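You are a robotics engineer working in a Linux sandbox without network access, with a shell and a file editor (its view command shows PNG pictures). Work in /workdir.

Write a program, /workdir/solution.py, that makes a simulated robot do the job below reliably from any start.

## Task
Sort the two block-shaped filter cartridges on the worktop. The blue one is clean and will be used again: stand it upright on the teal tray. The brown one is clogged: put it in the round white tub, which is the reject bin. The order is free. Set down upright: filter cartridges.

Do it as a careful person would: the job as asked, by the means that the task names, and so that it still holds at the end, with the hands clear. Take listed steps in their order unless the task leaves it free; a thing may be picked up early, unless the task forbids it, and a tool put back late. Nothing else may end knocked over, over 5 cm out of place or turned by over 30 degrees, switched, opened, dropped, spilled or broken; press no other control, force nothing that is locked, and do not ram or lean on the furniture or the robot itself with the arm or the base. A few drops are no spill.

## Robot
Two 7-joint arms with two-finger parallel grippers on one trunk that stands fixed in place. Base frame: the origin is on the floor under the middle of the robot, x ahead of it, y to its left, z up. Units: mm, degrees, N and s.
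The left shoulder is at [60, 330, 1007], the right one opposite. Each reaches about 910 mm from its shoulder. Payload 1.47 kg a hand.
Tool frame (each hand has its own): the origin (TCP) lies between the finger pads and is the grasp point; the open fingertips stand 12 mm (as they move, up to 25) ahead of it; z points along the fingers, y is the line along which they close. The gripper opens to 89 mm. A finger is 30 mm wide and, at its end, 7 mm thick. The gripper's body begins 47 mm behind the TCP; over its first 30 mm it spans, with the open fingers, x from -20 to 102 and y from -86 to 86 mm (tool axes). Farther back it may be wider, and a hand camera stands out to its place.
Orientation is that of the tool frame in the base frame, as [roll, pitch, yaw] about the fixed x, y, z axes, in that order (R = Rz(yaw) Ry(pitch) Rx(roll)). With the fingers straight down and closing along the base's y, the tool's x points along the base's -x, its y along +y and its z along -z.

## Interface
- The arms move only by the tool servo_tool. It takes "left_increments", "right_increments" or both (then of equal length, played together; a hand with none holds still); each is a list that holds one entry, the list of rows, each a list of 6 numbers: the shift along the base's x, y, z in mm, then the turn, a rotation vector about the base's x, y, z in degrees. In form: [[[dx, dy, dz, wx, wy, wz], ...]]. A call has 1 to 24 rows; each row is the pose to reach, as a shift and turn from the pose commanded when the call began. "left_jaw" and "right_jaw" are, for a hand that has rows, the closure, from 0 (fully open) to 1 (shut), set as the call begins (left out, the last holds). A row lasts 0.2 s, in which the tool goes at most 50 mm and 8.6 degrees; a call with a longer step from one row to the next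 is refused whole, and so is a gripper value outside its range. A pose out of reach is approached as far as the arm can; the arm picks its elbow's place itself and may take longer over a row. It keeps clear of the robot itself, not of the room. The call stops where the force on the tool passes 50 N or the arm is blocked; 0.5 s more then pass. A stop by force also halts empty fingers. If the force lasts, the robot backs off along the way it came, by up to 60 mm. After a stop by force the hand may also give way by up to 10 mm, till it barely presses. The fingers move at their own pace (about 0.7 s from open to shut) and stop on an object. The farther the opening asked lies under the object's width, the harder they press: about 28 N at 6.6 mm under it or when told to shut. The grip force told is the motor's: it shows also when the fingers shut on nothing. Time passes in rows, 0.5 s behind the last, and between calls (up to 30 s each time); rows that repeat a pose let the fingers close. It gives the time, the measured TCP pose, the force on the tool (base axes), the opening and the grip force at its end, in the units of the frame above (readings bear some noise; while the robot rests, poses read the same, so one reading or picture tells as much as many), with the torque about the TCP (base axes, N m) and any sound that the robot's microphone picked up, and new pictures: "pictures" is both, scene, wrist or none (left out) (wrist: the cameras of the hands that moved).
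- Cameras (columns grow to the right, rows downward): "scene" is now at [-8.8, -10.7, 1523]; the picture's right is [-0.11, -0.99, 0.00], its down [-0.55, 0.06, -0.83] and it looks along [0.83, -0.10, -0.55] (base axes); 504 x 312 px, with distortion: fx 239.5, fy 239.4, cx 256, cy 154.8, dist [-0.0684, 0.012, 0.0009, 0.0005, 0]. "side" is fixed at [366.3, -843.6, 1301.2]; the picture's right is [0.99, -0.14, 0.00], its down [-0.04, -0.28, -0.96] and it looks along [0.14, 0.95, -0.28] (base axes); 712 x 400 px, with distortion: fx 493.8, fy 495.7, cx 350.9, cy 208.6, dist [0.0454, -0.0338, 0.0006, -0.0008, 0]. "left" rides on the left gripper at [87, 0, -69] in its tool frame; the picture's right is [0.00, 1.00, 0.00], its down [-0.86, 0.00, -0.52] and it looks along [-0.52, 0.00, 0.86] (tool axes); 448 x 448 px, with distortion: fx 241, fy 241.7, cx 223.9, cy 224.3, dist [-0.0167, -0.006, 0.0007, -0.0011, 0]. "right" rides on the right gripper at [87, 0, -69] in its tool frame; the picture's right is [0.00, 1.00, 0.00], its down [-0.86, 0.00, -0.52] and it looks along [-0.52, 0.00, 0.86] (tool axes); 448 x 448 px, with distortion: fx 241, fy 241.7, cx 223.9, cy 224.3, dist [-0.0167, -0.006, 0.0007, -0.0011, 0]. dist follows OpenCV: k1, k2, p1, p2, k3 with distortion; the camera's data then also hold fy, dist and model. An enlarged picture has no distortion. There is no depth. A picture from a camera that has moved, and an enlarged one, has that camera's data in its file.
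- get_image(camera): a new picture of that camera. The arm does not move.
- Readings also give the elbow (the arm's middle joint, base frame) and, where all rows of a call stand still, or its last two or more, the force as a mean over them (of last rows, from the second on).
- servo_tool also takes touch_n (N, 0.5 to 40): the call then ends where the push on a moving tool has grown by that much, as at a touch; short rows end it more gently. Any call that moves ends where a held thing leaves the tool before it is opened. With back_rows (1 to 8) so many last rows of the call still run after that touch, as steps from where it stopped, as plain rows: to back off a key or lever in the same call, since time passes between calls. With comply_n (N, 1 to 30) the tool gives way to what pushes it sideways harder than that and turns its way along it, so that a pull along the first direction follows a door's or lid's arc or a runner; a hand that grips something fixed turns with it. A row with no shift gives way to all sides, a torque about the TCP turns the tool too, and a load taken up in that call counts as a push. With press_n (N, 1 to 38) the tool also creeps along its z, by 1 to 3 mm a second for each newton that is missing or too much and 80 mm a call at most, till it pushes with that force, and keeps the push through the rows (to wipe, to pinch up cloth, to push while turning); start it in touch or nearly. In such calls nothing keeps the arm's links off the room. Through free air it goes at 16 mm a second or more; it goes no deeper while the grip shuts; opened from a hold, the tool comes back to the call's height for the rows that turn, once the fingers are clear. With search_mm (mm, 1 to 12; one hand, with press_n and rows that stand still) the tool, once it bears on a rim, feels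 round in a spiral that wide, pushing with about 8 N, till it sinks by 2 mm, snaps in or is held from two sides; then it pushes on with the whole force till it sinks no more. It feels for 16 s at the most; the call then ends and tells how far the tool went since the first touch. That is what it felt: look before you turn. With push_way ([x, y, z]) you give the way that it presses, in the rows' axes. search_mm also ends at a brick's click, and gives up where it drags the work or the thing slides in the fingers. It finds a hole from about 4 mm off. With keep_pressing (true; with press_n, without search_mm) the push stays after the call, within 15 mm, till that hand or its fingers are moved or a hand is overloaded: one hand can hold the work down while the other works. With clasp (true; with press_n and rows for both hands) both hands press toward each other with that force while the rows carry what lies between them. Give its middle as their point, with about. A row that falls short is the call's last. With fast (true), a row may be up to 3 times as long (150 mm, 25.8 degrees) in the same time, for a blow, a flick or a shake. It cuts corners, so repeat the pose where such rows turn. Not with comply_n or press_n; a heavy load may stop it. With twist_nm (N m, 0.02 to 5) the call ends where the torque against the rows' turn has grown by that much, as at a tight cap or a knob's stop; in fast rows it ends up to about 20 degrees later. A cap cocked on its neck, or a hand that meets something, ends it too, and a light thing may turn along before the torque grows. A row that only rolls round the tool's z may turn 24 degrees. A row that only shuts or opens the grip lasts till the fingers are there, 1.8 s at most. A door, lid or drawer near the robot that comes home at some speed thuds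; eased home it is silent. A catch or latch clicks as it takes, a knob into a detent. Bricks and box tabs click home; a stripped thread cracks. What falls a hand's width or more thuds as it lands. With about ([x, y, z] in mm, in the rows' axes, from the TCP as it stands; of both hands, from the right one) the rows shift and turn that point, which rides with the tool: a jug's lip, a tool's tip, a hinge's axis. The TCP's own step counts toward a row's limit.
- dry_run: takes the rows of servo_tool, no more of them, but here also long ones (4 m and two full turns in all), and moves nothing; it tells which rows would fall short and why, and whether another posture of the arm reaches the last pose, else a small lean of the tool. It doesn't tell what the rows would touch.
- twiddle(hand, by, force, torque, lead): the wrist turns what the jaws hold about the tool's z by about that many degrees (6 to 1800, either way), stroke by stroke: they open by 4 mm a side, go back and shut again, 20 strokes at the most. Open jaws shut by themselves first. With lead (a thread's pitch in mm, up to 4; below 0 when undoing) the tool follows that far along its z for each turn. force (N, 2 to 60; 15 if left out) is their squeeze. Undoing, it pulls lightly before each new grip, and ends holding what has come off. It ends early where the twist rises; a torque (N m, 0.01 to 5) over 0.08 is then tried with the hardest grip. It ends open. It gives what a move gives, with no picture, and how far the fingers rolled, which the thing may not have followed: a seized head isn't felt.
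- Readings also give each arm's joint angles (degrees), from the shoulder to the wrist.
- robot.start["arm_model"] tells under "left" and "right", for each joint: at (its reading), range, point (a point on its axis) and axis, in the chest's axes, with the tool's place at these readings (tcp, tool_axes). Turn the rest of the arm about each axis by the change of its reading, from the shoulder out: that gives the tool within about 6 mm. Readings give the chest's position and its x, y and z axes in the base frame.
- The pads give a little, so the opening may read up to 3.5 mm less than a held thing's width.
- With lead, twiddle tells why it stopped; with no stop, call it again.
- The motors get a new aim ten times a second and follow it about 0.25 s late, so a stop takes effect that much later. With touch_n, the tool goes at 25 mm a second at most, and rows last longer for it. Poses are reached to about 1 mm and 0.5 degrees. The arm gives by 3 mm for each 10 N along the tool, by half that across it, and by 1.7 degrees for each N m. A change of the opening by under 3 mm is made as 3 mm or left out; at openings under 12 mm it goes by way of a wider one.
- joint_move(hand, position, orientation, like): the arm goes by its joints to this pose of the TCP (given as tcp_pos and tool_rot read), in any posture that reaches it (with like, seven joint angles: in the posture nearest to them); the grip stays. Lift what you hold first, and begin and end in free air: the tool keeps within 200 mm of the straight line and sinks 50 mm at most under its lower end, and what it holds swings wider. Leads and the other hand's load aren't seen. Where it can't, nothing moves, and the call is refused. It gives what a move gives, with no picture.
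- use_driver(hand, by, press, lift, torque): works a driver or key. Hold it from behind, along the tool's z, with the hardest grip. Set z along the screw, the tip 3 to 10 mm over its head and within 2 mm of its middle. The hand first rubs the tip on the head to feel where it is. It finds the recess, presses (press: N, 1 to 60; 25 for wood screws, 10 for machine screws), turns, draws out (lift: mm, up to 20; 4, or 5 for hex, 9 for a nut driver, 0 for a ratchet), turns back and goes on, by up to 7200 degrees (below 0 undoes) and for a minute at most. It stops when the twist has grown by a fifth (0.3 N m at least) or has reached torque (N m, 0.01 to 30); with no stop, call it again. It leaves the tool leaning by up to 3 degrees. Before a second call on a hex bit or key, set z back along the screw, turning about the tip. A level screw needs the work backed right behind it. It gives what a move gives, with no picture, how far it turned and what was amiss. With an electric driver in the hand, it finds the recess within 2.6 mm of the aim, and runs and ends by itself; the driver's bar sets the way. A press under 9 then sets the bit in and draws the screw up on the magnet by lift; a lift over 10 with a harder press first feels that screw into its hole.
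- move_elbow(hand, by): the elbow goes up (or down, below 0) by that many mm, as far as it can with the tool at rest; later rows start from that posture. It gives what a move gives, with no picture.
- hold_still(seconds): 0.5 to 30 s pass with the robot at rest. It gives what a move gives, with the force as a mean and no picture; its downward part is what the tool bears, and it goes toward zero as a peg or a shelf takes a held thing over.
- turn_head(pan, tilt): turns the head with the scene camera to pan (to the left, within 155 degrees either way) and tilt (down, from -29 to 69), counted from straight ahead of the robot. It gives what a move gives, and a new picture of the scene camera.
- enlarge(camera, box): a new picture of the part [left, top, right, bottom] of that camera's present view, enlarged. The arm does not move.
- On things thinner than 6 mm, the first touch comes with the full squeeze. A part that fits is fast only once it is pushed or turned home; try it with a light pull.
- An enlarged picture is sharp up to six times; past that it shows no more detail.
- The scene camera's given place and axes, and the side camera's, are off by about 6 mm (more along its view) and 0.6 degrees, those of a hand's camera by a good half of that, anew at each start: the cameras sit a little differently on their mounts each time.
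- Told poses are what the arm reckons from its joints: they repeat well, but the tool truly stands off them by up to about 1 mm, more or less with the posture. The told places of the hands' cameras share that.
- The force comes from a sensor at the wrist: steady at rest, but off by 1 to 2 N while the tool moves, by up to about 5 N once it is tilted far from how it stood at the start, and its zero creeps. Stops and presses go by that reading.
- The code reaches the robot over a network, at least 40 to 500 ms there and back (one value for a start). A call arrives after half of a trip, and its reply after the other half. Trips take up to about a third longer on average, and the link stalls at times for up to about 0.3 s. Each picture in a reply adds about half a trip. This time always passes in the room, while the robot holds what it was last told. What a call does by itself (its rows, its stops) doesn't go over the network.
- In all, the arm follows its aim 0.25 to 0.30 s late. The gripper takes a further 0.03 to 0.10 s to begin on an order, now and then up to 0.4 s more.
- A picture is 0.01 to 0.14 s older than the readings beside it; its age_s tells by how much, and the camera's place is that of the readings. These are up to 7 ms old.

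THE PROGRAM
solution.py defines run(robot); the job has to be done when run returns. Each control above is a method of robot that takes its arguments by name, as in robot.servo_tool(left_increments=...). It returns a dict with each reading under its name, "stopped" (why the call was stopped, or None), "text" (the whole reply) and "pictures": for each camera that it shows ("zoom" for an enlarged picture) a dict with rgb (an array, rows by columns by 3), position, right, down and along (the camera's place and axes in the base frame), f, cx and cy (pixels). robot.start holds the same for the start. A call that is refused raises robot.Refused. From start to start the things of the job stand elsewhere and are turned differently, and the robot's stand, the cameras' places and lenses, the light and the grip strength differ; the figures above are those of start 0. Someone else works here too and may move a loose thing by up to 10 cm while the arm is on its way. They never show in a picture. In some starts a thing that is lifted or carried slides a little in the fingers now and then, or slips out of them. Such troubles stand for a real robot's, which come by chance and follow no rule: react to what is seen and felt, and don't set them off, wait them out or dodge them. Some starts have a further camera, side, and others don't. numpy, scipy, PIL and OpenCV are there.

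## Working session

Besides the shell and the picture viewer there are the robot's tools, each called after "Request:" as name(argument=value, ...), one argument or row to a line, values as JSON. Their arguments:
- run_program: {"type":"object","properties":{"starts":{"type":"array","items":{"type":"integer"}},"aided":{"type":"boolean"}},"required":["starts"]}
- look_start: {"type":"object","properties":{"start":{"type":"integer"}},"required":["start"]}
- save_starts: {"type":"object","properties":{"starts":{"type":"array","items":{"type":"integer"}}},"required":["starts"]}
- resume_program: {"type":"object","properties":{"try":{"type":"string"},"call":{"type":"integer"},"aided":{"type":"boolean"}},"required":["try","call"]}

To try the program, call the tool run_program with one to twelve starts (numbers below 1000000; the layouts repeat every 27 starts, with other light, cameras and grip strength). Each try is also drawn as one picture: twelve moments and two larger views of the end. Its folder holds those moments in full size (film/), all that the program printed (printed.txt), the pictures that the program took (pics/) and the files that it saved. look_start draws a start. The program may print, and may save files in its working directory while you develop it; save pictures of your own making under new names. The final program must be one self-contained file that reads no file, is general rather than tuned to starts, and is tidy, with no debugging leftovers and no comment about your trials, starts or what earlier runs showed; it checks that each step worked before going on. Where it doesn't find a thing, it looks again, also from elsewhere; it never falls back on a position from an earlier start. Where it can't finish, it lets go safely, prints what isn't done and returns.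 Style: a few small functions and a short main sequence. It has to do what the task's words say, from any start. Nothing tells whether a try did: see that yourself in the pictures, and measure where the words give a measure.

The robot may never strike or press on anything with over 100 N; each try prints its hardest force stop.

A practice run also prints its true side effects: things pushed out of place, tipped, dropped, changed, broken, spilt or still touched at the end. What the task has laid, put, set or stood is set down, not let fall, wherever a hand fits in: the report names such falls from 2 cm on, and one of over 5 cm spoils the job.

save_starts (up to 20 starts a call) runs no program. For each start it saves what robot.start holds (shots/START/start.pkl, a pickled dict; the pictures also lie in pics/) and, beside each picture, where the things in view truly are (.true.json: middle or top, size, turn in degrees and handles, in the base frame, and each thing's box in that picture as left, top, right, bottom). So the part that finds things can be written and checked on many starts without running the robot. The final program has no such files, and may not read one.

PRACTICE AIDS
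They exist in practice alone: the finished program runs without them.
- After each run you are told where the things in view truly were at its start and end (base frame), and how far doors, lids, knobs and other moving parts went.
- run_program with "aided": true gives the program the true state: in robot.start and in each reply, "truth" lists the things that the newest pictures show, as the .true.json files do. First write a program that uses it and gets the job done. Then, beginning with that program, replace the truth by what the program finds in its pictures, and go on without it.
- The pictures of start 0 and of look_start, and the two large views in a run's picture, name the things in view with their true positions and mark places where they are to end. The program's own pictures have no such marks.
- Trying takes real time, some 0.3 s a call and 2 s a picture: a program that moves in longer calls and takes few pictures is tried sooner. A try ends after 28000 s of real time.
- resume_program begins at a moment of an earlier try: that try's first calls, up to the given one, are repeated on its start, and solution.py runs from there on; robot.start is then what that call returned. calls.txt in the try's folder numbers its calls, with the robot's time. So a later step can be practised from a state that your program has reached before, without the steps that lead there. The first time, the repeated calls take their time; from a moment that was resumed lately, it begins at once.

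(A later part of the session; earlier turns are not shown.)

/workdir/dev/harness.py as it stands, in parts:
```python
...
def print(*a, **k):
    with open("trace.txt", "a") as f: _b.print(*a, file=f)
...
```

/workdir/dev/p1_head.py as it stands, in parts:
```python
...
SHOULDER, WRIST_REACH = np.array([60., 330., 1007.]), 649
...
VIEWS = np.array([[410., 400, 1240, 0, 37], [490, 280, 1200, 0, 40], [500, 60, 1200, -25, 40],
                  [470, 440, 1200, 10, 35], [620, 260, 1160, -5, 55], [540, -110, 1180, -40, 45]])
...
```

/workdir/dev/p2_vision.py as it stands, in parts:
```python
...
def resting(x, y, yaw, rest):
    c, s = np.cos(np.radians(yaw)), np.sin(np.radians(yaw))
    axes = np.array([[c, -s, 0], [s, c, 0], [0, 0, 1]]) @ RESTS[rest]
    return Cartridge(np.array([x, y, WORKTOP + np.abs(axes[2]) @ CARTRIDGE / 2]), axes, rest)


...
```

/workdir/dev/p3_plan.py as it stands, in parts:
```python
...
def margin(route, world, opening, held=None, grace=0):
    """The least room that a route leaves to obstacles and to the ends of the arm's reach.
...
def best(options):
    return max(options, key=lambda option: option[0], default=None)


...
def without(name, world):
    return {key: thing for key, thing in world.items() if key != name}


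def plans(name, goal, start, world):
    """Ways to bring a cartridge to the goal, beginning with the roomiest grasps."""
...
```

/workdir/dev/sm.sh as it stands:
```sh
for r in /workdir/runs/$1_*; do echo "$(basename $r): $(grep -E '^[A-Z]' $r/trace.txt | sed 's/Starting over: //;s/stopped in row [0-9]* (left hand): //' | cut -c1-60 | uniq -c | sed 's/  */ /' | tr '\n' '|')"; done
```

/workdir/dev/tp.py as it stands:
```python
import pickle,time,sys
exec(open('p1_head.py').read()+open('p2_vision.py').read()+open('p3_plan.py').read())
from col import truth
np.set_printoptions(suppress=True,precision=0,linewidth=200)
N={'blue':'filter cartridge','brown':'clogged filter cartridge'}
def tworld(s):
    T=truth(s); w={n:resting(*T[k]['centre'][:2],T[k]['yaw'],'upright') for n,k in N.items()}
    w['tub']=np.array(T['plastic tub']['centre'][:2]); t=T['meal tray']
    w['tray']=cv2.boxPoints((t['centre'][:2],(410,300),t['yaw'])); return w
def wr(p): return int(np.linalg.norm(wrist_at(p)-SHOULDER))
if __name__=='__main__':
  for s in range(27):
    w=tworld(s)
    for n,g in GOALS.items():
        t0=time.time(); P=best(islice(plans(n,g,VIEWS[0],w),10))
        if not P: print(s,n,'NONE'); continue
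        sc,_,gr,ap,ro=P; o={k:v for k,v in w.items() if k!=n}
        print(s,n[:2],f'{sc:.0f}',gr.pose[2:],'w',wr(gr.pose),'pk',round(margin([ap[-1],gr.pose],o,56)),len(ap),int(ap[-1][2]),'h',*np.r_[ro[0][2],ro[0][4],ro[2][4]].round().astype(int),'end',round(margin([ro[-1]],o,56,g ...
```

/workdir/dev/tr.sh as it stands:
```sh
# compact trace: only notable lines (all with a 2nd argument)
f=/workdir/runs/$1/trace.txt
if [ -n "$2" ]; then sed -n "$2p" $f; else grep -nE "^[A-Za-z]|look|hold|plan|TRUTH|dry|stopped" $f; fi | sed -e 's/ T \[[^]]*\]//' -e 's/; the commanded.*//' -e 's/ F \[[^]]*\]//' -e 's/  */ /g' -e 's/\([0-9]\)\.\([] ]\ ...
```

Request:
run_program(
  starts=[1,6,8,24,39,45,7,40],
  aided=true,
)

```text
start 1: the program ran to its end; ended at 142 s after 91 calls; force stops 0; side effects: none; picture: runs/015_start1/film.png
truly, at the start (base frame, mm): filter cartridge middle [475.0, 478.0, 960.0], turned 57.0 degrees; meal tray middle [661.0, -27.0, 920.0], turned 26.0 degrees; clogged filter cartridge middle [507.0, 303.0, 960.0], turned -39.0 degrees; plastic tub middle [700.0, 440.0, 980.0], turned -6.0 degrees
truly, at the end (base frame, mm): filter cartridge middle [660.0, -25.0, 965.0], turned -30.0 degrees; meal tray middle [661.0, -27.0, 920.0], turned 26.0 degrees; clogged filter cartridge middle [710.0, 442.0, 964.0], turned 10.0 degrees; plastic tub middle [700.0, 440.0, 980.0], turned -6.0 degrees
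truly, parts that move: toaster browning dial turns from 0 (shut) to 250 (open) degrees: 100 at the start, 100 to 100 on the way, 100 at the end; crockery cupboard cutlery drawer slides from 0 (shut) to 440 (open) mm: 0 at the start, 0 to 0 on the way, 0 at the end; toaster lever slides from 0 (shut) to 76 (open) mm: -0 at the start, -0 to -0 on the way, -0 at the end; toaster cancel button slides from 0 (shut) to 2 (open) mm: -0 at the start, -0 to -0 on the way, -0 at the end; coffee maker power switch turns from 0 (shut) to 50 (open) degrees: -0 at the start, -0 to -0 on the way, -0 at the end

start 6: the program ran to its end; ended at 168 s after 92 calls; force stops 0; side effects: none; picture: runs/015_start6/film.png
truly, at the start (base frame, mm): filter cartridge middle [537.0, 326.0, 960.0], turned 129.0 degrees; meal tray middle [650.0, -226.0, 922.0], turned 90.0 degrees; clogged filter cartridge middle [517.0, 208.0, 960.0], turned -83.0 degrees; plastic tub middle [774.0, 199.0, 980.0], turned -18.0 degrees
truly, at the end (base frame, mm): filter cartridge middle [620.0, -230.0, 967.0], turned 135.0 degrees; meal tray middle [650.0, -226.0, 922.0], turned 90.0 degrees; clogged filter cartridge middle [792.0, 195.0, 964.0], turned -10.0 degrees; plastic tub middle [774.0, 199.0, 980.0], turned -18.0 degrees; two-handled beaker middle [651.0, 566.0, 1416.0], turned -45.0 degrees; coffee maker lid middle [92.0, 668.0, 1152.0], turned to -0.0 degrees (shut 0.0, open 88.0); coffee maker power switch middle [127.0, 554.0, 926.0], turned to -0.0 degrees (shut 0.0, open 50.0)
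truly, parts that move: coffee maker lid turns from 0 (shut) to 88 (open) degrees: -0 at the start, -0 to -0 on the way, -0 at the end; coffee maker power switch turns from 0 (shut) to 50 (open) degrees: -0 at the start, -0 to -0 on the way, -0 at the end; toaster browning dial turns from 0 (shut) to 250 (open) degrees: 100 at the start, 100 to 100 on the way, 100 at the end; crockery cupboard cutlery drawer slides from 0 (shut) to 440 (open) mm: 0 at the start, 0 to 0 on the way, 0 at the end; toaster cancel button slides from 0 (shut) to 2 (open) mm: -0 at the start, -0 to -0 on the way, -0 at the end; toaster lever slides from 0 (shut) to 76 (open) mm: -0 at the start, -0 to -0 on the way, -0 at the end

start 8: the program ran to its end; ended at 147 s after 94 calls; force stops 0; side effects: none; picture: runs/015_start8/film.png
truly, at the start (base frame, mm): filter cartridge middle [343.0, 483.0, 960.0], turned -143.0 degrees; meal tray middle [677.0, -171.0, 922.0], turned -92.0 degrees; clogged filter cartridge middle [511.0, 308.0, 960.0], turned -109.0 degrees; plastic tub middle [715.0, 449.0, 980.0], turned 87.0 degrees
truly, at the end (base frame, mm): filter cartridge middle [649.0, -142.0, 966.0], turned 141.0 degrees; meal tray middle [677.0, -171.0, 922.0], turned -92.0 degrees; clogged filter cartridge middle [722.0, 451.0, 964.0], turned -170.0 degrees; plastic tub middle [715.0, 449.0, 980.0], turned 87.0 degrees; two-handled beaker middle [601.0, 616.0, 1416.0], turned -45.0 degrees
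truly, parts that move: toaster browning dial turns from 0 (shut) to 250 (open) degrees: 100 at the start, 100 to 100 on the way, 100 at the end; crockery cupboard cutlery drawer slides from 0 (shut) to 440 (open) mm: 0 at the start, 0 to 0 on the way, 0 at the end; toaster lever slides from 0 (shut) to 76 (open) mm: -0 at the start, -0 to -0 on the way, -0 at the end; coffee maker power switch turns from 0 (shut) to 50 (open) degrees: -0 at the start, -0 to -0 on the way, -0 at the end; toaster cancel button slides from 0 (shut) to 2 (open) mm: -0 at the start, -0 to -0 on the way, -0 at the end; coffee maker lid turns from 0 (shut) to 88 (open) degrees: -0 at the start, -0 to -0 on the way, -0 at the end

start 24: the program ran to its end; ended at 988 s after 740 calls; force stops 0; side effects: none; picture: runs/015_start24/film.png
truly, at the start (base frame, mm): filter cartridge middle [459.0, 353.0, 960.0], turned 96.0 degrees; meal tray middle [743.0, -183.0, 920.0], turned -4.0 degrees; clogged filter cartridge middle [496.0, 64.0, 960.0], turned -151.0 degrees; plastic tub middle [853.0, 159.0, 980.0], turned 91.0 degrees
truly, at the end (base frame, mm): filter cartridge middle [727.0, -215.0, 965.0], turned 141.0 degrees; meal tray middle [745.0, -215.0, 920.0], turned 0.0 degrees; clogged filter cartridge middle [515.0, 240.0, 960.0], turned -11.0 degrees; plastic tub middle [869.0, 151.0, 980.0], turned 95.0 degrees; crockery cupboard cutlery drawer middle [642.0, 25.0, 749.0], slid to 0.0 (shut 0.0, open 440.0)
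truly, parts that move: coffee maker lid turns from 0 (shut) to 88 (open) degrees: -0 at the start, -0 to -0 on the way, -0 at the end; coffee maker power switch turns from 0 (shut) to 50 (open) degrees: -0 at the start, -0 to -0 on the way, -0 at the end; toaster browning dial turns from 0 (shut) to 250 (open) degrees: 100 at the start, 100 to 100 on the way, 100 at the end; toaster cancel button slides from 0 (shut) to 2 (open) mm: -0 at the start, -0 to -0 on the way, -0 at the end; crockery cupboard cutlery drawer slides from 0 (shut) to 440 (open) mm: 0 at the start, 0 to 0 on the way, 0 at the end

start 39: the program ran to its end; ended at 150 s after 92 calls; force stops 0; side effects: none; picture: runs/015_start39/film.png
truly, at the start (base frame, mm): filter cartridge middle [462.0, 348.0, 960.0], turned -18.0 degrees; meal tray middle [524.0, -259.0, 920.0], turned -174.0 degrees; clogged filter cartridge middle [400.0, 90.0, 960.0], turned -24.0 degrees; plastic tub middle [659.0, 215.0, 980.0], turned 20.0 degrees
truly, at the end (base frame, mm): filter cartridge middle [482.0, -231.0, 965.0], turned -53.0 degrees; meal tray middle [524.0, -259.0, 920.0], turned -174.0 degrees; clogged filter cartridge middle [662.0, 214.0, 964.0], turned -11.0 degrees; plastic tub middle [659.0, 215.0, 980.0], turned 20.0 degrees; coffee maker lid middle [92.0, 668.0, 1152.0], turned to -0.0 degrees (shut 0.0, open 88.0); coffee maker power switch middle [127.0, 554.0, 926.0], turned to -0.0 degrees (shut 0.0, open 50.0)
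truly, parts that move: coffee maker lid turns from 0 (shut) to 88 (open) degrees: -0 at the start, -0 to -0 on the way, -0 at the end; coffee maker power switch turns from 0 (shut) to 50 (open) degrees: -0 at the start, -0 to -0 on the way, -0 at the end; crockery cupboard cutlery drawer slides from 0 (shut) to 440 (open) mm: 0 at the start, 0 to 0 on the way, 0 at the end; toaster browning dial turns from 0 (shut) to 250 (open) degrees: 100 at the start, 100 to 100 on the way, 100 at the end; toaster cancel button slides from 0 (shut) to 2 (open) mm: -0 at the start, -0 to -0 on the way, -0 at the end

start 45: the program ran to its end; ended at 181 s after 114 calls; force stops 0; side effects: none; picture: runs/015_start45/film.png
truly, at the start (base frame, mm): filter cartridge middle [405.0, 450.0, 960.0], turned 42.0 degrees; meal tray middle [522.0, -224.0, 922.0], turned 83.0 degrees; clogged filter cartridge middle [443.0, 87.0, 960.0], turned 141.0 degrees; plastic tub middle [699.0, 187.0, 980.0], turned -164.0 degrees
truly, at the end (base frame, mm): filter cartridge middle [491.0, -143.0, 966.0], turned -48.0 degrees; meal tray middle [522.0, -224.0, 922.0], turned 83.0 degrees; clogged filter cartridge middle [705.0, 184.0, 964.0], turned 167.0 degrees; plastic tub middle [699.0, 187.0, 980.0], turned -164.0 degrees; two-handled beaker middle [651.0, 566.0, 1416.0], turned -45.0 degrees; coffee maker lid middle [92.0, 668.0, 1152.0], turned to -0.0 degrees (shut 0.0, open 88.0); mug middle [290.0, 808.0, 1399.0], turned 68.0 degrees
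truly, parts that move: coffee maker lid turns from 0 (shut) to 88 (open) degrees: -0 at the start, -0 to -0 on the way, -0 at the end; coffee maker power switch turns from 0 (shut) to 50 (open) degrees: -0 at the start, -0 to -0 on the way, -0 at the end; toaster browning dial turns from 0 (shut) to 250 (open) degrees: 100 at the start, 100 to 100 on the way, 100 at the end; crockery cupboard cutlery drawer slides from 0 (shut) to 440 (open) mm: 0 at the start, 0 to 0 on the way, 0 at the end; toaster cancel button slides from 0 (shut) to 2 (open) mm: -0 at the start, -0 to -0 on the way, -0 at the end; toaster lever slides from 0 (shut) to 76 (open) mm: -0 at the start, -0 to -0 on the way, -0 at the end

start 7: the program ran to its end; ended at 151 s after 95 calls; force stops 0; side effects: none; picture: runs/015_start7/film.png
truly, at the start (base frame, mm): filter cartridge middle [429.0, 420.0, 960.0], turned -88.0 degrees; meal tray middle [627.0, -203.0, 920.0], turned 178.0 degrees; clogged filter cartridge middle [413.0, 251.0, 960.0], turned 3.0 degrees; plastic tub middle [709.0, 187.0, 980.0], turned 141.0 degrees
truly, at the end (base frame, mm): filter cartridge middle [628.0, -204.0, 965.0], turned 136.0 degrees; meal tray middle [627.0, -203.0, 920.0], turned 178.0 degrees; clogged filter cartridge middle [717.0, 185.0, 964.0], turned -13.0 degrees; plastic tub middle [709.0, 187.0, 980.0], turned 141.0 degrees; coffee maker lid middle [92.0, 668.0, 1152.0], turned to -0.0 degrees (shut 0.0, open 88.0); coffee maker power switch middle [127.0, 554.0, 926.0], turned to -0.0 degrees (shut 0.0, open 50.0)
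truly, parts that move: coffee maker lid turns from 0 (shut) to 88 (open) degrees: -0 at the start, -0 to -0 on the way, -0 at the end; coffee maker power switch turns from 0 (shut) to 50 (open) degrees: -0 at the start, -0 to -0 on the way, -0 at the end; toaster browning dial turns from 0 (shut) to 250 (open) degrees: 100 at the start, 100 to 100 on the way, 100 at the end; crockery cupboard cutlery drawer slides from 0 (shut) to 440 (open) mm: 0 at the start, 0 to 0 on the way, 0 at the end; toaster cancel button slides from 0 (shut) to 2 (open) mm: -0 at the start, -0 to -0 on the way, -0 at the end; toaster lever slides from 0 (shut) to 76 (open) mm: -0 at the start, -0 to -0 on the way, -0 at the end

start 40: the program ran to its end; ended at 364 s after 238 calls; force stops 0; side effects: none; picture: runs/015_start40/film.png
truly, at the start (base frame, mm): filter cartridge middle [499.0, 482.0, 960.0], turned -128.0 degrees; meal tray middle [602.0, -187.0, 920.0], turned -6.0 degrees; clogged filter cartridge middle [512.0, 231.0, 960.0], turned 157.0 degrees; plastic tub middle [780.0, 279.0, 980.0], turned -90.0 degrees
truly, at the end (base frame, mm): filter cartridge middle [595.0, -217.0, 965.0], turned -136.0 degrees; meal tray middle [598.0, -210.0, 920.0], turned -4.0 degrees; clogged filter cartridge middle [797.0, 278.0, 964.0], turned 176.0 degrees; plastic tub middle [780.0, 279.0, 980.0], turned -90.0 degrees; coffee maker lid middle [142.0, 718.0, 1152.0], turned to -0.0 degrees (shut 0.0, open 88.0); coffee maker power switch middle [177.0, 604.0, 926.0], turned to -0.0 degrees (shut 0.0, open 50.0)
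truly, parts that move: coffee maker lid turns from 0 (shut) to 88 (open) degrees: -0 at the start, -0 to -0 on the way, -0 at the end; coffee maker power switch turns from 0 (shut) to 50 (open) degrees: -0 at the start, -0 to -0 on the way, -0 at the end; crockery cupboard cutlery drawer slides from 0 (shut) to 440 (open) mm: 0 at the start, 0 to 0 on the way, 0 at the end; toaster browning dial turns from 0 (shut) to 250 (open) degrees: 100 at the start, 100 to 100 on the way, 100 at the end; toaster cancel button slides from 0 (shut) to 2 (open) mm: -0 at the start, -0 to -0 on the way, -0 at the end; toaster lever slides from 0 (shut) to 76 (open) mm: -0 at the start, -0 to -0 on the way, -0 at the end
```

```bash
cd /workdir/dev; sh sm.sh 015 | cut -c1-600; sh tr.sh 015_start24 | head -120
```

```text
015_start1: 
015_start24:  2 the held thing left the tool; the commanded pose is now the | 2 the brown cartridge slid in the fingers and was set down for| 1 there is no clear way to the tub.| 1 the brown cartridge has slid too far to be lowered into the | 1 the held thing left the tool; the commanded pose is now the | 1 the brown cartridge slipped out of the fingers.| 1 the brown cartridge slid in the fingers and was set down for| 1 the held thing left the tool; the commanded pose is now the | 1 nothing bears the cartridge.| 1 Not done: the brown cartridge wasn't seen standing upright a|
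015_start39: 
015_start40:  1 the brown cartridge has slid too far to be lowered into the | 2 the held thing left the tool; the commanded pose is now the |
015_start45:  1 the brown cartridge slid in the fingers and was set down for|
015_start6: 
015_start7: 
015_start8: 
10: look tub [ 1 -1] tray [3 2] blue up [3 1 0] -1 brown up [-4 1 0] 1
11: plan blue->tray 72 [461 368 987 -85 45] 3 [ 460 377 1036 -85 45] [ 734 -143 1036 -35 45] 1.8s
18: look [tub MISSING] blue up [ 1 -2 0] -0
19: plan blue->tray 77 [459 368 984 -84 55] 2 [ 458 380 1033 -84 55] [ 732 -171 1033 -37 55] 1.0s
21: look blue up [ 1 -2 0] -0
25: hold True [-17.1 0 -26.1] err [ 1 -3 1] cam 0.6
27: hold True [-17.3 0 -26.4] err [ 1 -3 1] cam 0.6
28: look tray [3 2]
32: TRUTH tray ([744.0, -190.0, 920.0], -3.0, 0)
33: 54.5 servo [ 689 -83 1036] J [ 37 28 -2 92 54 10 -58] E [ 206 221 1242] o 0.0 21.7 stopped in row 9 (left hand): the held thing left the tool
34: TRUTH blue ([646.0, 25.0, 963.0], 122.0, 4)
35: TRUTH tray ([746.0, -210.0, 920.0], 0.0, 0)
36:Starting over: stopped in row 9 (left hand): the held thing left the tool
38: TRUTH blue ([645.0, 30.0, 960.0], 116.0, 0)
46: look tub [ 1 -1] tray [2 3] blue up [-1 1 0] -3 brown up [-4 1 0] 1
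47: plan blue->tray 67 [639 42 987 -67 38] 2 [ 636 49 1036 -67 38] [ 679 -170 1036 -39 38] 1.6s
53: look [tub MISSING] blue up [ 1 -3 0] -1
54: plan blue->tray 76 [640 39 987 -65 45] 2 [ 636 48 1036 -65 45] [ 707 -168 1036 -38 45] 0.8s
56: look blue up [ 1 -3 0] -0
60: hold True [-13.5 -0 -26.2] err [ 2 -3 1] cam -0.1
62: hold True [-14.5 -0 -28.1] err [ 2 -3 -0] cam -0.1
63: look tray [ 6 -6]
64: 92.8 servo [ 666 -42 1039] J [ 44 22 -18 93 49 31 -59] E [ 184 232 1259] o 0.0 20.1 stopped in row 10 (left hand): the held thing left the tool
65: TRUTH blue ([656.0, -22.0, 961.0], 125.0, 1)
66: TRUTH tray ([745.0, -215.0, 920.0], 0.0, 0)
67:Starting over: stopped in row 10 (left hand): the held thing left the tool
69: TRUTH blue ([656.0, -21.0, 960.0], 125.0, 0)
78: look tub [1 1] tray [3 3] blue up [-2 -2 0] -5 brown up [-4 1 0] 1
79: plan blue->tray 69 [645 -8 984 -60 55] 2 [ 639 2 1033 -60 55] [ 705 -201 1033 -39 55] 1.8s
84: look [tub MISSING] blue up [ 3 -3 0] -0
85: plan blue->tray 77 [649 -10 984 -55 55] 2 [ 643 -0 1033 -55 55] [ 705 -201 1033 -39 55] 0.8s
87: look blue up [ 3 -3 0] -0
91: hold True [ 17.2 0 -23.5] err [ 2 -2 -0] cam 0.8
93: hold True [ 17.2 0 -23.2] err [ 2 -2 -0] cam 0.8
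94: look tray [ 7 -8]
97: hold True [ 17.3 0 -23.3] err [ 3 -2 0] cam 0.8
98: look tray [12 -3]
100: hold True [ 17.1 0 -23.1] err [ 2 -2 1] cam 0.8
101: look tray [14 -3]
104: 141.8 servo [ 716 -207 989] J [ 54 54 -22 62 42 14 -26] E [ 233 127 1140] o 34.0 27.1 stopped in row 14 (left hand): the force on the tool changed by as much as was asked
107: look blue up [ 3 -3 -5] -0
115: look tub [ 1 -1] tray [3 3] blue up [ 6 -0 -5] -1 brown up [-4 1 0] 1
116: plan brown->tub 1 [484 61 987 30 35] 2 [ 654 201 1030 -12 35] [ 869 155 1156 -12 65] 0.8s
122: look [tub MISSING] brown up [3 1 0] 0
123: plan brown->tub 6 [491 60 987 29 35] 2 [ 654 201 1030 -12 35] [ 869 155 1156 -12 65] 0.5s
125: look brown up [4 1 0] 0
129: hold False [ 12.3 0 -66.6] err [ 3 2 -4] cam 0.1
130: 180.6 servo [ 484 56 1022] J [ 29 -2 17 118 -38 61 93] E [ 85 299 1302] o 34.0 28.1 stopped in row 3 (left hand): the force on the tool changed by as much as was asked
132:Starting over: the brown cartridge slid in the fingers and was set down for a new grip.
137: look tub [1 1] tray [3 3] blue up [ 6 -1 -5] 0 brown up [-4 1 0] 0
138: plan brown->tub 1 [479 56 987 30 35] 2 [ 654 203 1030 -12 35] [ 869 157 1156 -12 65] 0.9s
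144: look [tub MISSING] brown up [3 1 0] -0
145: plan brown->tub 6 [486 57 987 30 35] 2 [ 654 203 1030 -12 35] [ 869 157 1156 -12 65] 0.7s
147: look brown up [3 1 0] -0
151: hold False [ 16.3 -0 -66.3] err [ 4 3 -4] cam -0.3
152: 210.6 servo [ 480 52 1022] J [ 5 -3 41 117 -37 61 93] E [ 81 294 1302] o 34.0 28.2 stopped in row 3 (left hand): the force on the tool changed by as much as was asked
154:Starting over: the brown cartridge slid in the fingers and was set down for a new grip.
159: look tub [3 1] tray [2 3] blue up [ 6 -0 -5] -1 brown up [-4 2 0] 0
160: plan brown->tub 1 [477 55 987 30 35] 2 [ 656 203 1030 -12 35] [ 871 157 1156 -12 65] 0.8s
166: look [tub MISSING] brown up [3 2 0] 0
167: plan brown->tub 6 [484 55 987 30 35] 2 [ 656 203 1030 -12 35] [ 871 157 1156 -12 65] 0.6s
169: look brown up [3 2 0] -0
173: hold True [ 10.1 0 -27.6] err [3 1 0] cam 0.0
176: hold True [ 8.8 0 -22.4] err [2 0 5] cam 0.0
177: look tub [ 1 -1]
180: hold True [ 9.2 0 -24 ] err [ 0 -1 4] cam 0.0
181: look tub [ 3 -1]
182:Starting over: there is no clear way to the tub.
184: hold True [ 9.1 0 -24.1] err [1 0 4] cam 0.0
187: hold True [ 9.3 0 -24.6] err [ 2 -1 3] cam 0.0
189: hold True [ 9 0 -24] err [ 2 -1 4] cam 0.0
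192: 264.7 servo [556 163 988] J [ 0 -10 20 138 10 15 -7] E [ 61 312 1304] o 34.0 27.2 stopped in row 12 (left hand): the force on the tool changed by as much as was asked
195: look brown up [ 4 -0 0] -0
199: look tub [ 1 -1] tray [3 3] blue up [ 6 -0 -5] 0 brown up [1 5 0] 1
200: plan brown->tub 5 [553 168 987 -18 35] 2 [ 654 201 1030 -12 35] [ 869 155 1156 -12 65] 0.4s
204: look [tub MISSING] brown up [ 4 -0 0] -0
205: plan brown->tub 9 [556 163 987 -19 35] 2 [ 654 201 1030 -12 35] [ 869 155 1156 -12 65] 0.4s
207: look brown up [ 4 -1 0] 0
211: hold True [ 9.9 -0 -27.2] err [ 3 -1 0] cam 0.5
213: hold False [ 10.5 -0 -64.3] err [ 4 -0 1] cam 0.5
214:Starting over: the brown cartridge has slid too far to be lowered into the tub.
215: 295.8 servo [ 653 201 1070] J [ -3 1 15 113 -1 30 0] E [ 118 319 1299] o 0.0 22.0 stopped in row 4 (left hand): the held thing left the tool
216: TRUTH brown ([659.0, 201.0, 960.0], 170.0, 0)
217: 298.1 servo [ 654 200 1039] J [ -3 3 15 117 -2 25 1] E [ 125 319 1297] o 0.0 22.8 stopped in row 7 (left hand): the force on the tool changed by as much as was asked
223: look tub [ 1 -1] tray [3 3] blue up [ 6 -0 -5] 0 brown up [-0 1 0] -0
224: plan brown->tub 5 [650 203 987 -10 35] 2 [ 654 201 1030 -12 35] [ 869 155 1156 -12 65] 0.4s
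228: look brown up [ 3 -1 0] -1 tub [ 1 -1]
229: plan brown->tub 9 [653 202 987 -11 35] 2 [ 654 201 1030 -12 35] [ 869 155 1156 -12 65] 0.4s
231: look brown up [ 3 -1 0] -0
235: hold True [ -9.9 0 -27 ] err [ 5 -0 1] cam 0.5
237: hold True [-10.2 0 -26.9] err [ 5 -0 -0] cam 0.5
238: look tub [1 1]
239: 329.6 servo [ 658 202 1104] J [ -3 -3 15 121 3 12 -2] E [ 95 318 1302] o 0.0 22.4 stopped in row 9 (left hand): the held thing left the tool
240: TRUTH brown ([690.0, 262.0, 932.0], 125.0, 84)
241: TRUTH tub ([869.0, 151.0, 980.0], 95.0, 0)
242:Starting over: stopped in row 9 (left hand): the held thing left the tool
244: TRUTH brown ([702.0, 272.0, 927.0], 122.0, 90)
247: look tub [ 1 -1] tray [2 3] blue up [ 4 -0 -5] -2 top31 brown flat [3 2 0] 58
248: plan brown->aside 78 [695 268 936 31 30] 2 [689 264 981 31 30] [ 525 247 981 -146 30] 1.2s
252: look top31 brown flat [4 2 0] 58 tub [3 3]
253: plan brown->aside 83 [696 268 936 31 30] 2 [690 265 981 31 30] [ 525 247 981 -146 30] 1.2s
255: look top32 brown flat [4 2 0] 58
261: TRUTH brown ([697.0, 268.0, 961.0], 122.0, 90)
262: hold True [-0 -9.1 12 ] err [3 2 1] cam -0.1
264: TRUTH brown ([698.0, 268.0, 972.0], 122.0, 90)
265: hold True [-0 -8.7 11.7] err [ 2 2 -0] cam -0.1
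267: TRUTH brown ([678.0, 263.0, 972.0], 100.0, 90)
269: TRUTH brown ([656.0, 256.0, 972.0], 75.0, 90)
271: TRUTH brown ([633.0, 252.0, 972.0], 52.0, 91)
273: TRUTH brown ([607.0, 247.0, 972.0], 28.0, 90)
275: TRUTH brown ([580.0, 243.0, 972.0], 4.0, 90)
277: TRUTH brown ([555.0, 242.0, 965.0], -20.0, 91)
279: TRUTH brown ([529.0, 241.0, 965.0], -44.0, 92)
281: TRUTH brown ([517.0, 241.0, 966.0], -56.0, 92)
282: hold True [ -0 -17.3 10.2] err [-1 -0 -2] cam -0.1
284: TRUTH brown ([516.0, 242.0, 975.0], -56.0, 91)
285: hold True [ -0 -16.3 9.7] err [-0 -1 -1] cam -0.1
287: TRUTH brown ([515.0, 240.0, 972.0], -56.0, 92)
289: TRUTH brown ([515.0, 240.0, 952.0], -56.0, 92)
290: 387.3 servo [524 245 944] J [ -28 25 37 94 5 88 -139] E [ 217 380 1255] o 84.0 27.7 stopped in row 14 (left hand): the force on the tool changed by as much as was asked
```

```bash
cd /workdir/dev; sh tr.sh 015_start24 | sed -n '121,400p' | grep -vE "TRUTH brown|look (tub|\[tub MISSING\]$)" | cut -c1-170 | head -120; echo; sh tr.sh 015_start24 26,38
```

```text
296: look top-146 brown flat [-2 -1 0] 56
308: plan brown->worktop 65 [493 224 936 34 30] 2 [ 446 193 1037 34 30] [ 473 245 1037 32 -60] 1.3s
312: look [tub MISSING] top-146 brown flat [3 1 0] 56
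313: plan brown->worktop 69 [492 224 936 34 30] 2 [ 446 192 1037 34 30] [ 473 245 1037 32 -60] 1.2s
316: look top-146 brown flat [3 2 0] 56
319: 428.2 servo [487 221 973] J [ -8 -19 30 141 -24 40 72] E [ 12 297 1299] o 0.0 22.7 stopped in row 3 (left hand): the held thing left the tool
321:Starting over: the brown cartridge slipped out of the fingers.
326: plan brown->worktop 65 [500 210 936 32 30] 2 [ 495 206 1037 32 -60] [ 473 245 1037 32 -60] 1.2s
332: look [tub MISSING] top-147 brown flat [3 2 0] 57
333: plan brown->worktop 69 [500 208 936 33 30] 2 [ 495 205 1037 33 -60] [ 473 245 1037 32 -60] 1.2s
335: look top-147 brown flat [3 1 0] 57
341: hold False [ -0 -45.9 -29.7] err [ 2 1 -6] cam 0.1
342: 457.0 servo [496 205 974] J [ 14 -14 10 137 -33 44 78] E [ 40 325 1304] o 9.9 0.1 stopped in row 2 (left hand): the force on the tool changed by as much as was asked
346:Starting over: the brown cartridge slid in the fingers and was set down for a new grip.
351: plan brown->worktop 65 [492 220 936 31 30] 2 [ 444 190 1037 31 30] [ 473 245 1037 32 -60] 1.3s
355: look [tub MISSING] top-148 brown flat [3 2 0] 59
356: plan brown->worktop 69 [492 219 936 32 30] 2 [ 444 189 1037 32 30] [ 473 245 1037 32 -60] 1.2s
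358: look top-148 brown flat [3 1 0] 59
363: hold True [ 0 -8.6 -32 ] err [3 1 0] cam -0.1
366: 491.1 servo [ 487 215 1003] J [-13 2 24 108 9 81 40] E [ 119 322 1299] o 0.0 22.4 stopped in row 10 (left hand): the held thing left the tool
368:Starting over: stopped in row 10 (left hand): the held thing left the tool
374: plan brown->worktop 65 [463 208 936 31 30] 2 [ 457 205 1037 31 30] [ 473 245 1037 32 -60] 1.3s
378: look [tub MISSING] top-149 brown flat [3 1 0] 59
379: plan brown->worktop 69 [462 206 936 31 30] 2 [ 457 203 1037 31 30] [ 473 245 1037 32 -60] 1.3s
382: look top-149 brown flat [3 1 0] 59
387: hold True [ 0 -9.3 -32.1] err [ 3 2 -0] cam 0.0
390: hold True [ 0 -9.5 -32 ] err [3 1 1] cam 0.0
401: hold True [ 0 -8.5 -30.9] err [ 1 0 -1] cam 0.0
404: hold True [ 0 -8.5 -31.4] err [ 2 0 -1] cam 0.0
408: 543.0 servo [472 245 990] J [ 2 32 -9 80 31 123 28] E [ 260 332 1227] o 84.0 27.6 stopped in row 14 (left hand): the force on the tool changed by as much as was aske
412: look [brown MISSING]
424: plan brown->worktop 77 [465 246 987 -59 15] 2 [ 464 249 1032 -59 15] [ 511 241 1032 -11 15] 1.8s
429: look [tub MISSING] brown up [ 2 -2 0] -1
430: plan brown->worktop 82 [464 241 987 -58 15] 2 [ 462 244 1032 -58 15] [ 511 241 1032 -11 15] 1.8s
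432: look brown up [ 2 -3 0] -1
436: hold True [ 4.3 -0 -26.9] err [ 2 -3 0] cam 0.4
438: hold True [ 4 -0 -26.9] err [ 2 -2 0] cam 0.4
442: hold True [ 3.6 -0 -29.6] err [ 3 -0 -0] cam 0.4
444: hold True [ 3.3 -0 -29.5] err [ 3 -0 -0] cam 0.4
447: 597.2 servo [512 241 990] J [ 4 -13 7 131 2 47 -1] E [ 44 324 1304] o 34.0 27.9 stopped in row 13 (left hand): the force on the tool changed by as much as was asked
451: look brown up [3 0 0] -0
455: plan brown->worktop 81 [511 243 987 -10 15] 2 [ 508 244 1032 -10 15] [ 511 241 1032 -11 15] 1.5s
459: look [tub MISSING] brown up [ 3 -0 0] -0
460: plan brown->worktop 84 [512 241 987 -11 15] 2 [ 508 241 1032 -11 15] [ 511 241 1032 -11 15] 1.5s
462: look brown up [ 3 -0 0] -0
466: hold True [ 3.9 0 -25.7] err [ 3 -1 1] cam 0.6
468: hold True [ 4.2 0 -26 ] err [ 4 -1 1] cam 0.6
470: hold True [ 4 0 -26.4] err [ 3 -0 0] cam 0.6
472: hold True [ 4 0 -25.7] err [ 3 -0 1] cam 0.6
475: 634.4 servo [512 240 987] J [ 4 -13 7 132 2 46 -2] E [ 45 324 1304] o 34.0 27.9 stopped in row 12 (left hand): the force on the tool changed by as much as was asked
478: look brown up [ 3 -1 0] -0
482: plan brown->worktop 81 [511 243 987 -10 15] 2 [ 507 243 1032 -10 15] [ 511 241 1032 -11 15] 1.4s
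486: look [tub MISSING] brown up [ 3 -1 0] -0
487: plan brown->worktop 84 [511 240 987 -11 15] 2 [ 508 241 1032 -11 15] [ 511 241 1032 -11 15] 1.4s
489: look brown up [ 3 -1 0] -0
493: hold True [ 4.1 0 -26.8] err [ 3 -0 0] cam 0.5
495: hold True [ 4 0 -25.7] err [3 0 1] cam 0.5
497: hold False [ 12.7 0 -111.8] err [ 13 -1 -50] cam 0.5
499: hold False [ 3.5 0 -96.5] err [ 4 0 -29] cam 0.5
503:Starting over: nothing bears the cartridge.
505: hold False [ 4.4 0 -99.4] err [ 5 -0 -32] cam 0.5
507: hold False [ 2.7 0 -98.3] err [ 3 -0 -30] cam 0.5
509: hold False [ 2.6 0 -89.9] err [ 3 0 -22] cam 0.5
512: 685.6 servo [ 513 240 1034] J [ 4 -15 7 126 2 54 -2] E [ 36 326 1304] o 34.0 28.1 stopped in row 20 (left hand): the force on the tool changed by as much as was aske
516: look brown up [ 4 -1 0] -0
520: plan brown->worktop 81 [512 244 987 -8 15] 2 [ 509 244 1032 -8 15] [ 511 241 1032 -11 15] 1.6s
524: look [tub MISSING] brown up [ 4 -1 0] 0
525: plan brown->worktop 84 [513 242 987 -8 15] 2 [ 510 242 1032 -8 15] [ 511 241 1032 -11 15] 1.6s
527: look brown up [ 3 -1 0] -0
531: hold True [ -3.7 -0 -27.1] err [ 3 0 -0] cam 0.5
533: hold True [ -3.9 -0 -27.3] err [ 3 -1 -1] cam 0.5
535: hold True [ -3.4 -0 -26.8] err [ 2 -1 0] cam 0.5
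537: hold True [ -3.5 -0 -26.8] err [ 3 -1 1] cam 0.5
540: 722.1 servo [512 240 987] J [ 3 -13 7 132 3 46 -2] E [ 45 324 1304] o 34.0 27.9 stopped in row 14 (left hand): the force on the tool changed by as much as was asked
543: look brown up [ 4 -0 0] -0
547: plan brown->worktop 81 [512 243 987 -10 15] 2 [ 509 243 1032 -10 15] [ 511 241 1032 -11 15] 1.6s
551: look [tub MISSING] brown up [ 3 -0 0] -1
552: plan brown->worktop 84 [512 241 987 -12 15] 2 [ 509 241 1032 -12 15] [ 511 241 1032 -11 15] 1.6s
554: look brown up [ 3 -1 0] -0
558: hold True [ -4 0 -27.9] err [ 3 -1 -1] cam 0.2
560: hold True [ -3.7 0 -27.6] err [ 3 -1 -1] cam 0.2
562: hold True [ -3.8 0 -27.8] err [ 3 -1 -1] cam 0.2
564: hold True [ -4 0 -27.7] err [ 3 -1 -1] cam 0.2
567: 761.5 servo [512 241 988] J [ 3 -13 8 132 2 46 -2] E [ 45 324 1304] o 34.0 27.4 stopped in row 14 (left hand): the force on the tool changed by as much as was asked
570: look brown up [ 4 -0 0] -0
574: plan brown->worktop 81 [511 244 987 -11 15] 2 [ 508 244 1032 -11 15] [ 511 241 1032 -11 15] 1.5s
578: look [tub MISSING] brown up [ 3 -1 0] -0
579: plan brown->worktop 84 [512 241 987 -11 15] 2 [ 508 242 1032 -11 15] [ 511 241 1032 -11 15] 1.5s
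581: look brown up [ 4 -1 0] -0
585: hold True [ 3.6 0 -28.2] err [ 5 -1 -1] cam 0.7
587: hold True [ 3.5 0 -28.5] err [ 4 -0 -1] cam 0.7
589: hold True [ 4.2 0 -28.2] err [ 4 -1 -1] cam 0.7
591: hold True [ 4.1 0 -26.5] err [ 4 -1 0] cam 0.7
594: 799.5 servo [512 241 988] J [ 4 -13 7 132 2 46 -1] E [ 45 324 1304] o 34.0 28.0 stopped in row 13 (left hand): the force on the tool changed by as much as was asked
597: look brown up [ 4 -1 0] 0
601: plan brown->worktop 81 [510 243 987 -10 15] 2 [ 507 244 1032 -10 15] [ 511 241 1032 -11 15] 1.5s
605: look [tub MISSING] brown up [ 3 -1 0] 0
606: plan brown->worktop 84 [510 240 987 -11 15] 2 [ 507 241 1032 -11 15] [ 511 241 1032 -11 15] 1.5s
608: look brown up [ 3 -1 0] 0
612: hold True [ -4.1 -0 -26.8] err [ 3 -0 1] cam 0.3
614: hold True [ -3.8 -0 -27.8] err [ 3 -0 0] cam 0.3
616: hold True [ -3.8 -0 -28.3] err [ 4 -1 -0] cam 0.3
618: hold True [ -4.1 -0 -27 ] err [ 4 -0 1] cam 0.3
621: 835.1 servo [511 241 988] J [ 3 -13 8 132 2 46 -1] E [ 43 324 1304] o 34.0 28.1 stopped in row 14 (left hand): the force on the tool changed by as much as was asked
624: look brown up [ 3 -0 0] -0
628: plan brown->worktop 81 [511 243 987 -10 15] 2 [ 507 244 1032 -10 15] [ 511 241 1032 -11 15] 1.5s
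632: look [tub MISSING] brown up [ 3 -0 0] -0
633: plan brown->worktop 84 [511 241 987 -11 15] 2 [ 508 242 1032 -11 15] [ 511 241 1032 -11 15] 1.5s
635: look brown up [ 3 -1 0] -0
639: hold True [ -4 0 -26.3] err [ 4 -1 -1] cam 0.4
641: hold True [ -3.7 0 -26.4] err [ 3 -1 -0] cam 0.4
643: hold True [ -3.9 0 -27 ] err [ 4 -1 -1] cam 0.4
645: hold True [ -3.5 0 -27.4] err [ 3 -0 -1] cam 0.4
648: 873.0 servo [512 241 986] J [ 4 -13 7 132 2 46 -2] E [ 45 325 1304] o 34.0 28.0 stopped in row 14 (left hand): the force on the tool changed by as much as was asked
651: look brown up [4 0 0] -0
655: plan brown->worktop 81 [511 243 987 -10 15] 2 [ 508 244 1032 -10 15] [ 511 241 1032 -11 15] 1.5s
659: look [tub MISSING] brown up [ 3 -0 0] -1
660: plan brown->worktop 84 [511 241 987 -12 15] 2 [ 508 241 1032 -12 15] [ 511 241 1032 -11 15] 1.5s
662: look brown up [ 3 -0 0] -0
666: hold True [ -3.7 0 -28.5] err [ 3 -0 -1] cam -0.1

 42.9 servo [ 457 379 1036] J [ -4 -2 -30 118 46 95 -128] E [ 96 359 1301] o 34.0 28.1 
 hold True [-17.3 0 -26.4] err [ 1 -3 1] cam 0.6
 look tray [3 2]
 46.2 servo [ 515 263 1036] J [ 4 -8 -18 128 57 70 -114] E [ 69 346 1304] o 34.0 27.7 
 49.2 servo [ 579 136 1036] J [ 14 -3 -6 124 69 46 -101] E [ 98 326 1302] o 34.0 28.6 
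 52.1 servo [ 641 10 1036] J [ 24 12 3 109 71 20 -85] E [ 160 281 1283] o 34.0 27.3 
 TRUTH tray ([744.0, -190.0, 920.0], -3.0, 0)
 54.5 servo [ 689 -83 1036] J [ 37 28 -2 92 54 10 -58] E [ 206 221 1242] o 0.0 21.7 stopped in row 9 (left hand): the held thing left the tool
 TRUTH blue ([646.0, 25.0, 963.0], 122.0, 4)
 TRUTH tray ([746.0, -210.0, 920.0], 0.0, 0)
Starting over: stopped in row 9 (left hand): the held thing left the tool
 55.8 servo [ 689 -83 1094] J [ 42 24 -9 88 44 17 -46] E [ 192 225 1252] o 0.0 22.1 
 TRUTH blue ([645.0, 30.0, 960.0], 116.0, 0)
```

```bash
cd /workdir/dev; cat > tfar.py <<'EOF'
exec(open('tp.py').read().split("if __name__")[0])
w=tworld(24); del w['blue']; w['brown']=resting(511,241,-11,'upright')
for x in (820,850,860,870,880,890,900,910,920):
    w['tub']=np.array([x,155.]); t0=time.time()
    P=best(islice(plans('brown','tub',VIEWS[0],w),10))
    if not P: print(x,'none',f'{time.time()-t0:.1f}'); continue
    print(x,round(P.score),P.grasp.pose,P.grasp.held.centre@P.grasp.held.axes,*P.delivery,round(margin(P.delivery[1:],without('brown',w),56,P.grasp.held)),f'{time.time()-t0:.1f}')
print(sorted(round(np.linalg.norm(tworld(s)['tub']-SHOULDER[:2])) for s in range(27)))
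EOF
OMP_NUM_THREADS=1 python3 tfar.py; sh tr.sh 015_start40 | grep -vE "look" | cut -c1-170 | head -50
```

```text
820 21 [502. 243. 995. -11.  30.] [  9.   0. -35.] [ 616.  202. 1038.  -13.   30.] [ 616.  202. 1164.  -13.   60.] [ 831.  153. 1164.  -13.   60.] [ 831.  153. 1000.  -13.   30.] 11 0.8
850 -8 [501. 243. 995. -11.  35.] [ 10.  -0. -35.] [ 650.  199. 1038.  -12.   35.] [ 650.  199. 1184.  -12.   65.] [ 865.  152. 1184.  -12.   65.] [ 865.  152. 1000.  -12.   35.] 8 0.4
860 -17 [501. 243. 995. -11.  35.] [ 10.  -0. -35.] [ 655.  200. 1038.  -12.   35.] [ 655.  200. 1164.  -12.   65.] [ 870.  153. 1164.  -12.   65.] [ 870.  153. 1000.  -12.   35.] 4 0.2
870 none 0.1
880 none 0.1
890 none 0.1
900 none 0.1
910 none 0.1
920 none 0.1
[576, 595, 610, 619, 625, 637, 649, 650, 653, 655, 657, 662, 663, 665, 666, 667, 699, 711, 718, 722, 722, 726, 754, 776, 790, 800, 811]
14: plan brown->tub 47 [501 239 987 -25 25] 2 [ 540 298 1030 -4 25] [ 789 281 1156 -4 65] 2.3s
18: plan brown->tub 51 [503 240 987 -23 25] 2 [ 540 298 1030 -4 25] [ 789 281 1156 -4 65] 1.0s
24: hold True [ 6 0 -26.5] err [-5 2 1] cam 5.2
26: hold False [ 7.9 0 -70.4] err [-5 2 -3] cam 5.2
27:Starting over: the brown cartridge has slid too far to be lowered into the tub.
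29: hold False [ 8.4 0 -70.7] err [-5 2 -4] cam 5.2
31: hold False [ 8.5 0 -71.2] err [-4 2 -4] cam 5.2
33: hold False [ 8.5 0 -71.7] err [-4 2 -5] cam 5.2
36: 58.5 servo [ 557 320 1028] J [-34 -16 34 130 14 39 -10] E [ 44 284 1301] o 33.9 28.2 stopped in row 16 (left hand): the force on the tool changed by as much as was as
38: TRUTH brown ([570.0, 317.0, 960.0], 178.0, 0)
44: plan brown->tub 53 [558 318 987 -3 25] 2 [ 553 318 1156 -3 25] [ 789 275 1156 -4 65] 2.3s
48: plan brown->tub 56 [558 318 987 -2 25] 2 [ 552 318 1156 -2 25] [ 787 277 1156 -4 65] 1.1s
54: hold True [ 6.7 0 -26.7] err [-5 1 0] cam 5.5
55: 89.2 servo [ 553 318 1070] J [-34 -19 31 125 16 47 -13] E [ 32 279 1299] o 0.0 21.2 stopped in row 5 (left hand): the held thing left the tool
56: TRUTH brown ([565.0, 317.0, 960.0], 177.0, 0)
57:Starting over: stopped in row 5 (left hand): the held thing left the tool
62: plan brown->tub 52 [553 316 987 -4 25] 2 [ 548 317 1156 -4 25] [ 789 275 1156 -4 65] 2.3s
66: plan brown->tub 55 [553 317 987 -3 25] 2 [ 548 318 1156 -3 25] [ 789 277 1156 -4 65] 1.0s
72: hold True [ 7.2 0 -27.5] err [-5 1 0] cam 5.0
74: hold True [ 7 0 -27.5] err [-6 1 0] cam 5.0
77: hold True [ 7.3 0 -27.9] err [-6 1 1] cam 5.0
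81: hold True [ 7.7 0 -27.2] err [-4 1 -3] cam 5.0
87: 142.5 servo [787 279 997] J [-17 37 31 74 -25 50 13] E [ 272 367 1213] o 33.9 27.8 stopped in row 12 (left hand): the force on the tool changed by as much as was aske
89: TRUTH brown ([797.0, 278.0, 964.0], 176.0, 0)
99: plan blue->tray 81 [490 477 987 52 25] 2 [ 487 472 1036 52 25] [ 591 -187 1036 -44 25] 1.3s
105: plan blue->tray 84 [492 474 987 52 25] 2 [ 489 469 1036 52 25] [ 591 -187 1036 -44 25] 1.2s
111: hold True [ 7.1 -0 -27.1] err [-2 -3 -0] cam 5.3
113: hold True [ 7.3 -0 -27.5] err [-2 -2 0] cam 5.3
118: 191.5 servo [ 571 -61 1036] J [ 10 17 34 96 -21 46 26] E [ 180 280 1275] o 16.8 2.3 stopped in row 11 (left hand): the held thing left the tool
119: TRUTH blue ([593.0, -53.0, 961.0], 169.0, 33)
120: TRUTH tray ([598.0, -210.0, 920.0], -4.0, 0)
121:Starting over: stopped in row 11 (left hand): the held thing left the tool
123: TRUTH blue ([601.0, -39.0, 942.0], 159.0, 76)
140: plan blue->aside 76 [ 604 -29 936 -110 30] 3 [ 606 -23 981 -110 30] [ 477 83 981 -167 30] 0.9s
147: plan blue->aside 80 [ 606 -23 936 -111 30] 2 [ 608 -17 981 -111 30] [ 477 83 981 -167 30] 0.9s
154: TRUTH blue ([603.0, -33.0, 976.0], 159.0, 76)
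155: hold True [ 0 -9 12.4] err [ 3 5 -15] cam 3.0
157: TRUTH blue ([603.0, -33.0, 986.0], 160.0, 76)
158: TRUTH blue ([603.0, -33.0, 987.0], 160.0, 75)
159: hold True [ 0 -8.5 11.4] err [ 2 4 -14] cam 3.0
161: TRUTH blue ([547.0, 8.0, 986.0], 138.0, 76)
163: TRUTH blue ([488.0, 55.0, 983.0], 116.0, 76)
165: TRUTH blue ([460.0, 79.0, 984.0], 103.0, 76)
166: hold True [ 0 -9.9 11.6] err [ 5 1 -13] cam 3.0
168: hold True [ 0 -10 11.6] err [ 5 1 -14] cam 3.0
171: TRUTH blue ([460.0, 79.0, 965.0], 103.0, 76)
172: 261.8 servo [477 82 936] J [ 28 24 -8 90 19 92 -150] E [ 211 256 1253] o 84.0 27.4 stopped in row 15 (left hand): the force on the tool changed by as much as was ask
173: TRUTH blue ([461.0, 79.0, 939.0], 103.0, 76)
175: TRUTH blue ([467.0, 80.0, 927.0], 103.0, 90)
190: plan blue->tray 58 [ 449 76 936 -167 -20] 2 [ 445 75 1024 -167 -20] [ 586 -207 1024 -46 70] 0.4s
```

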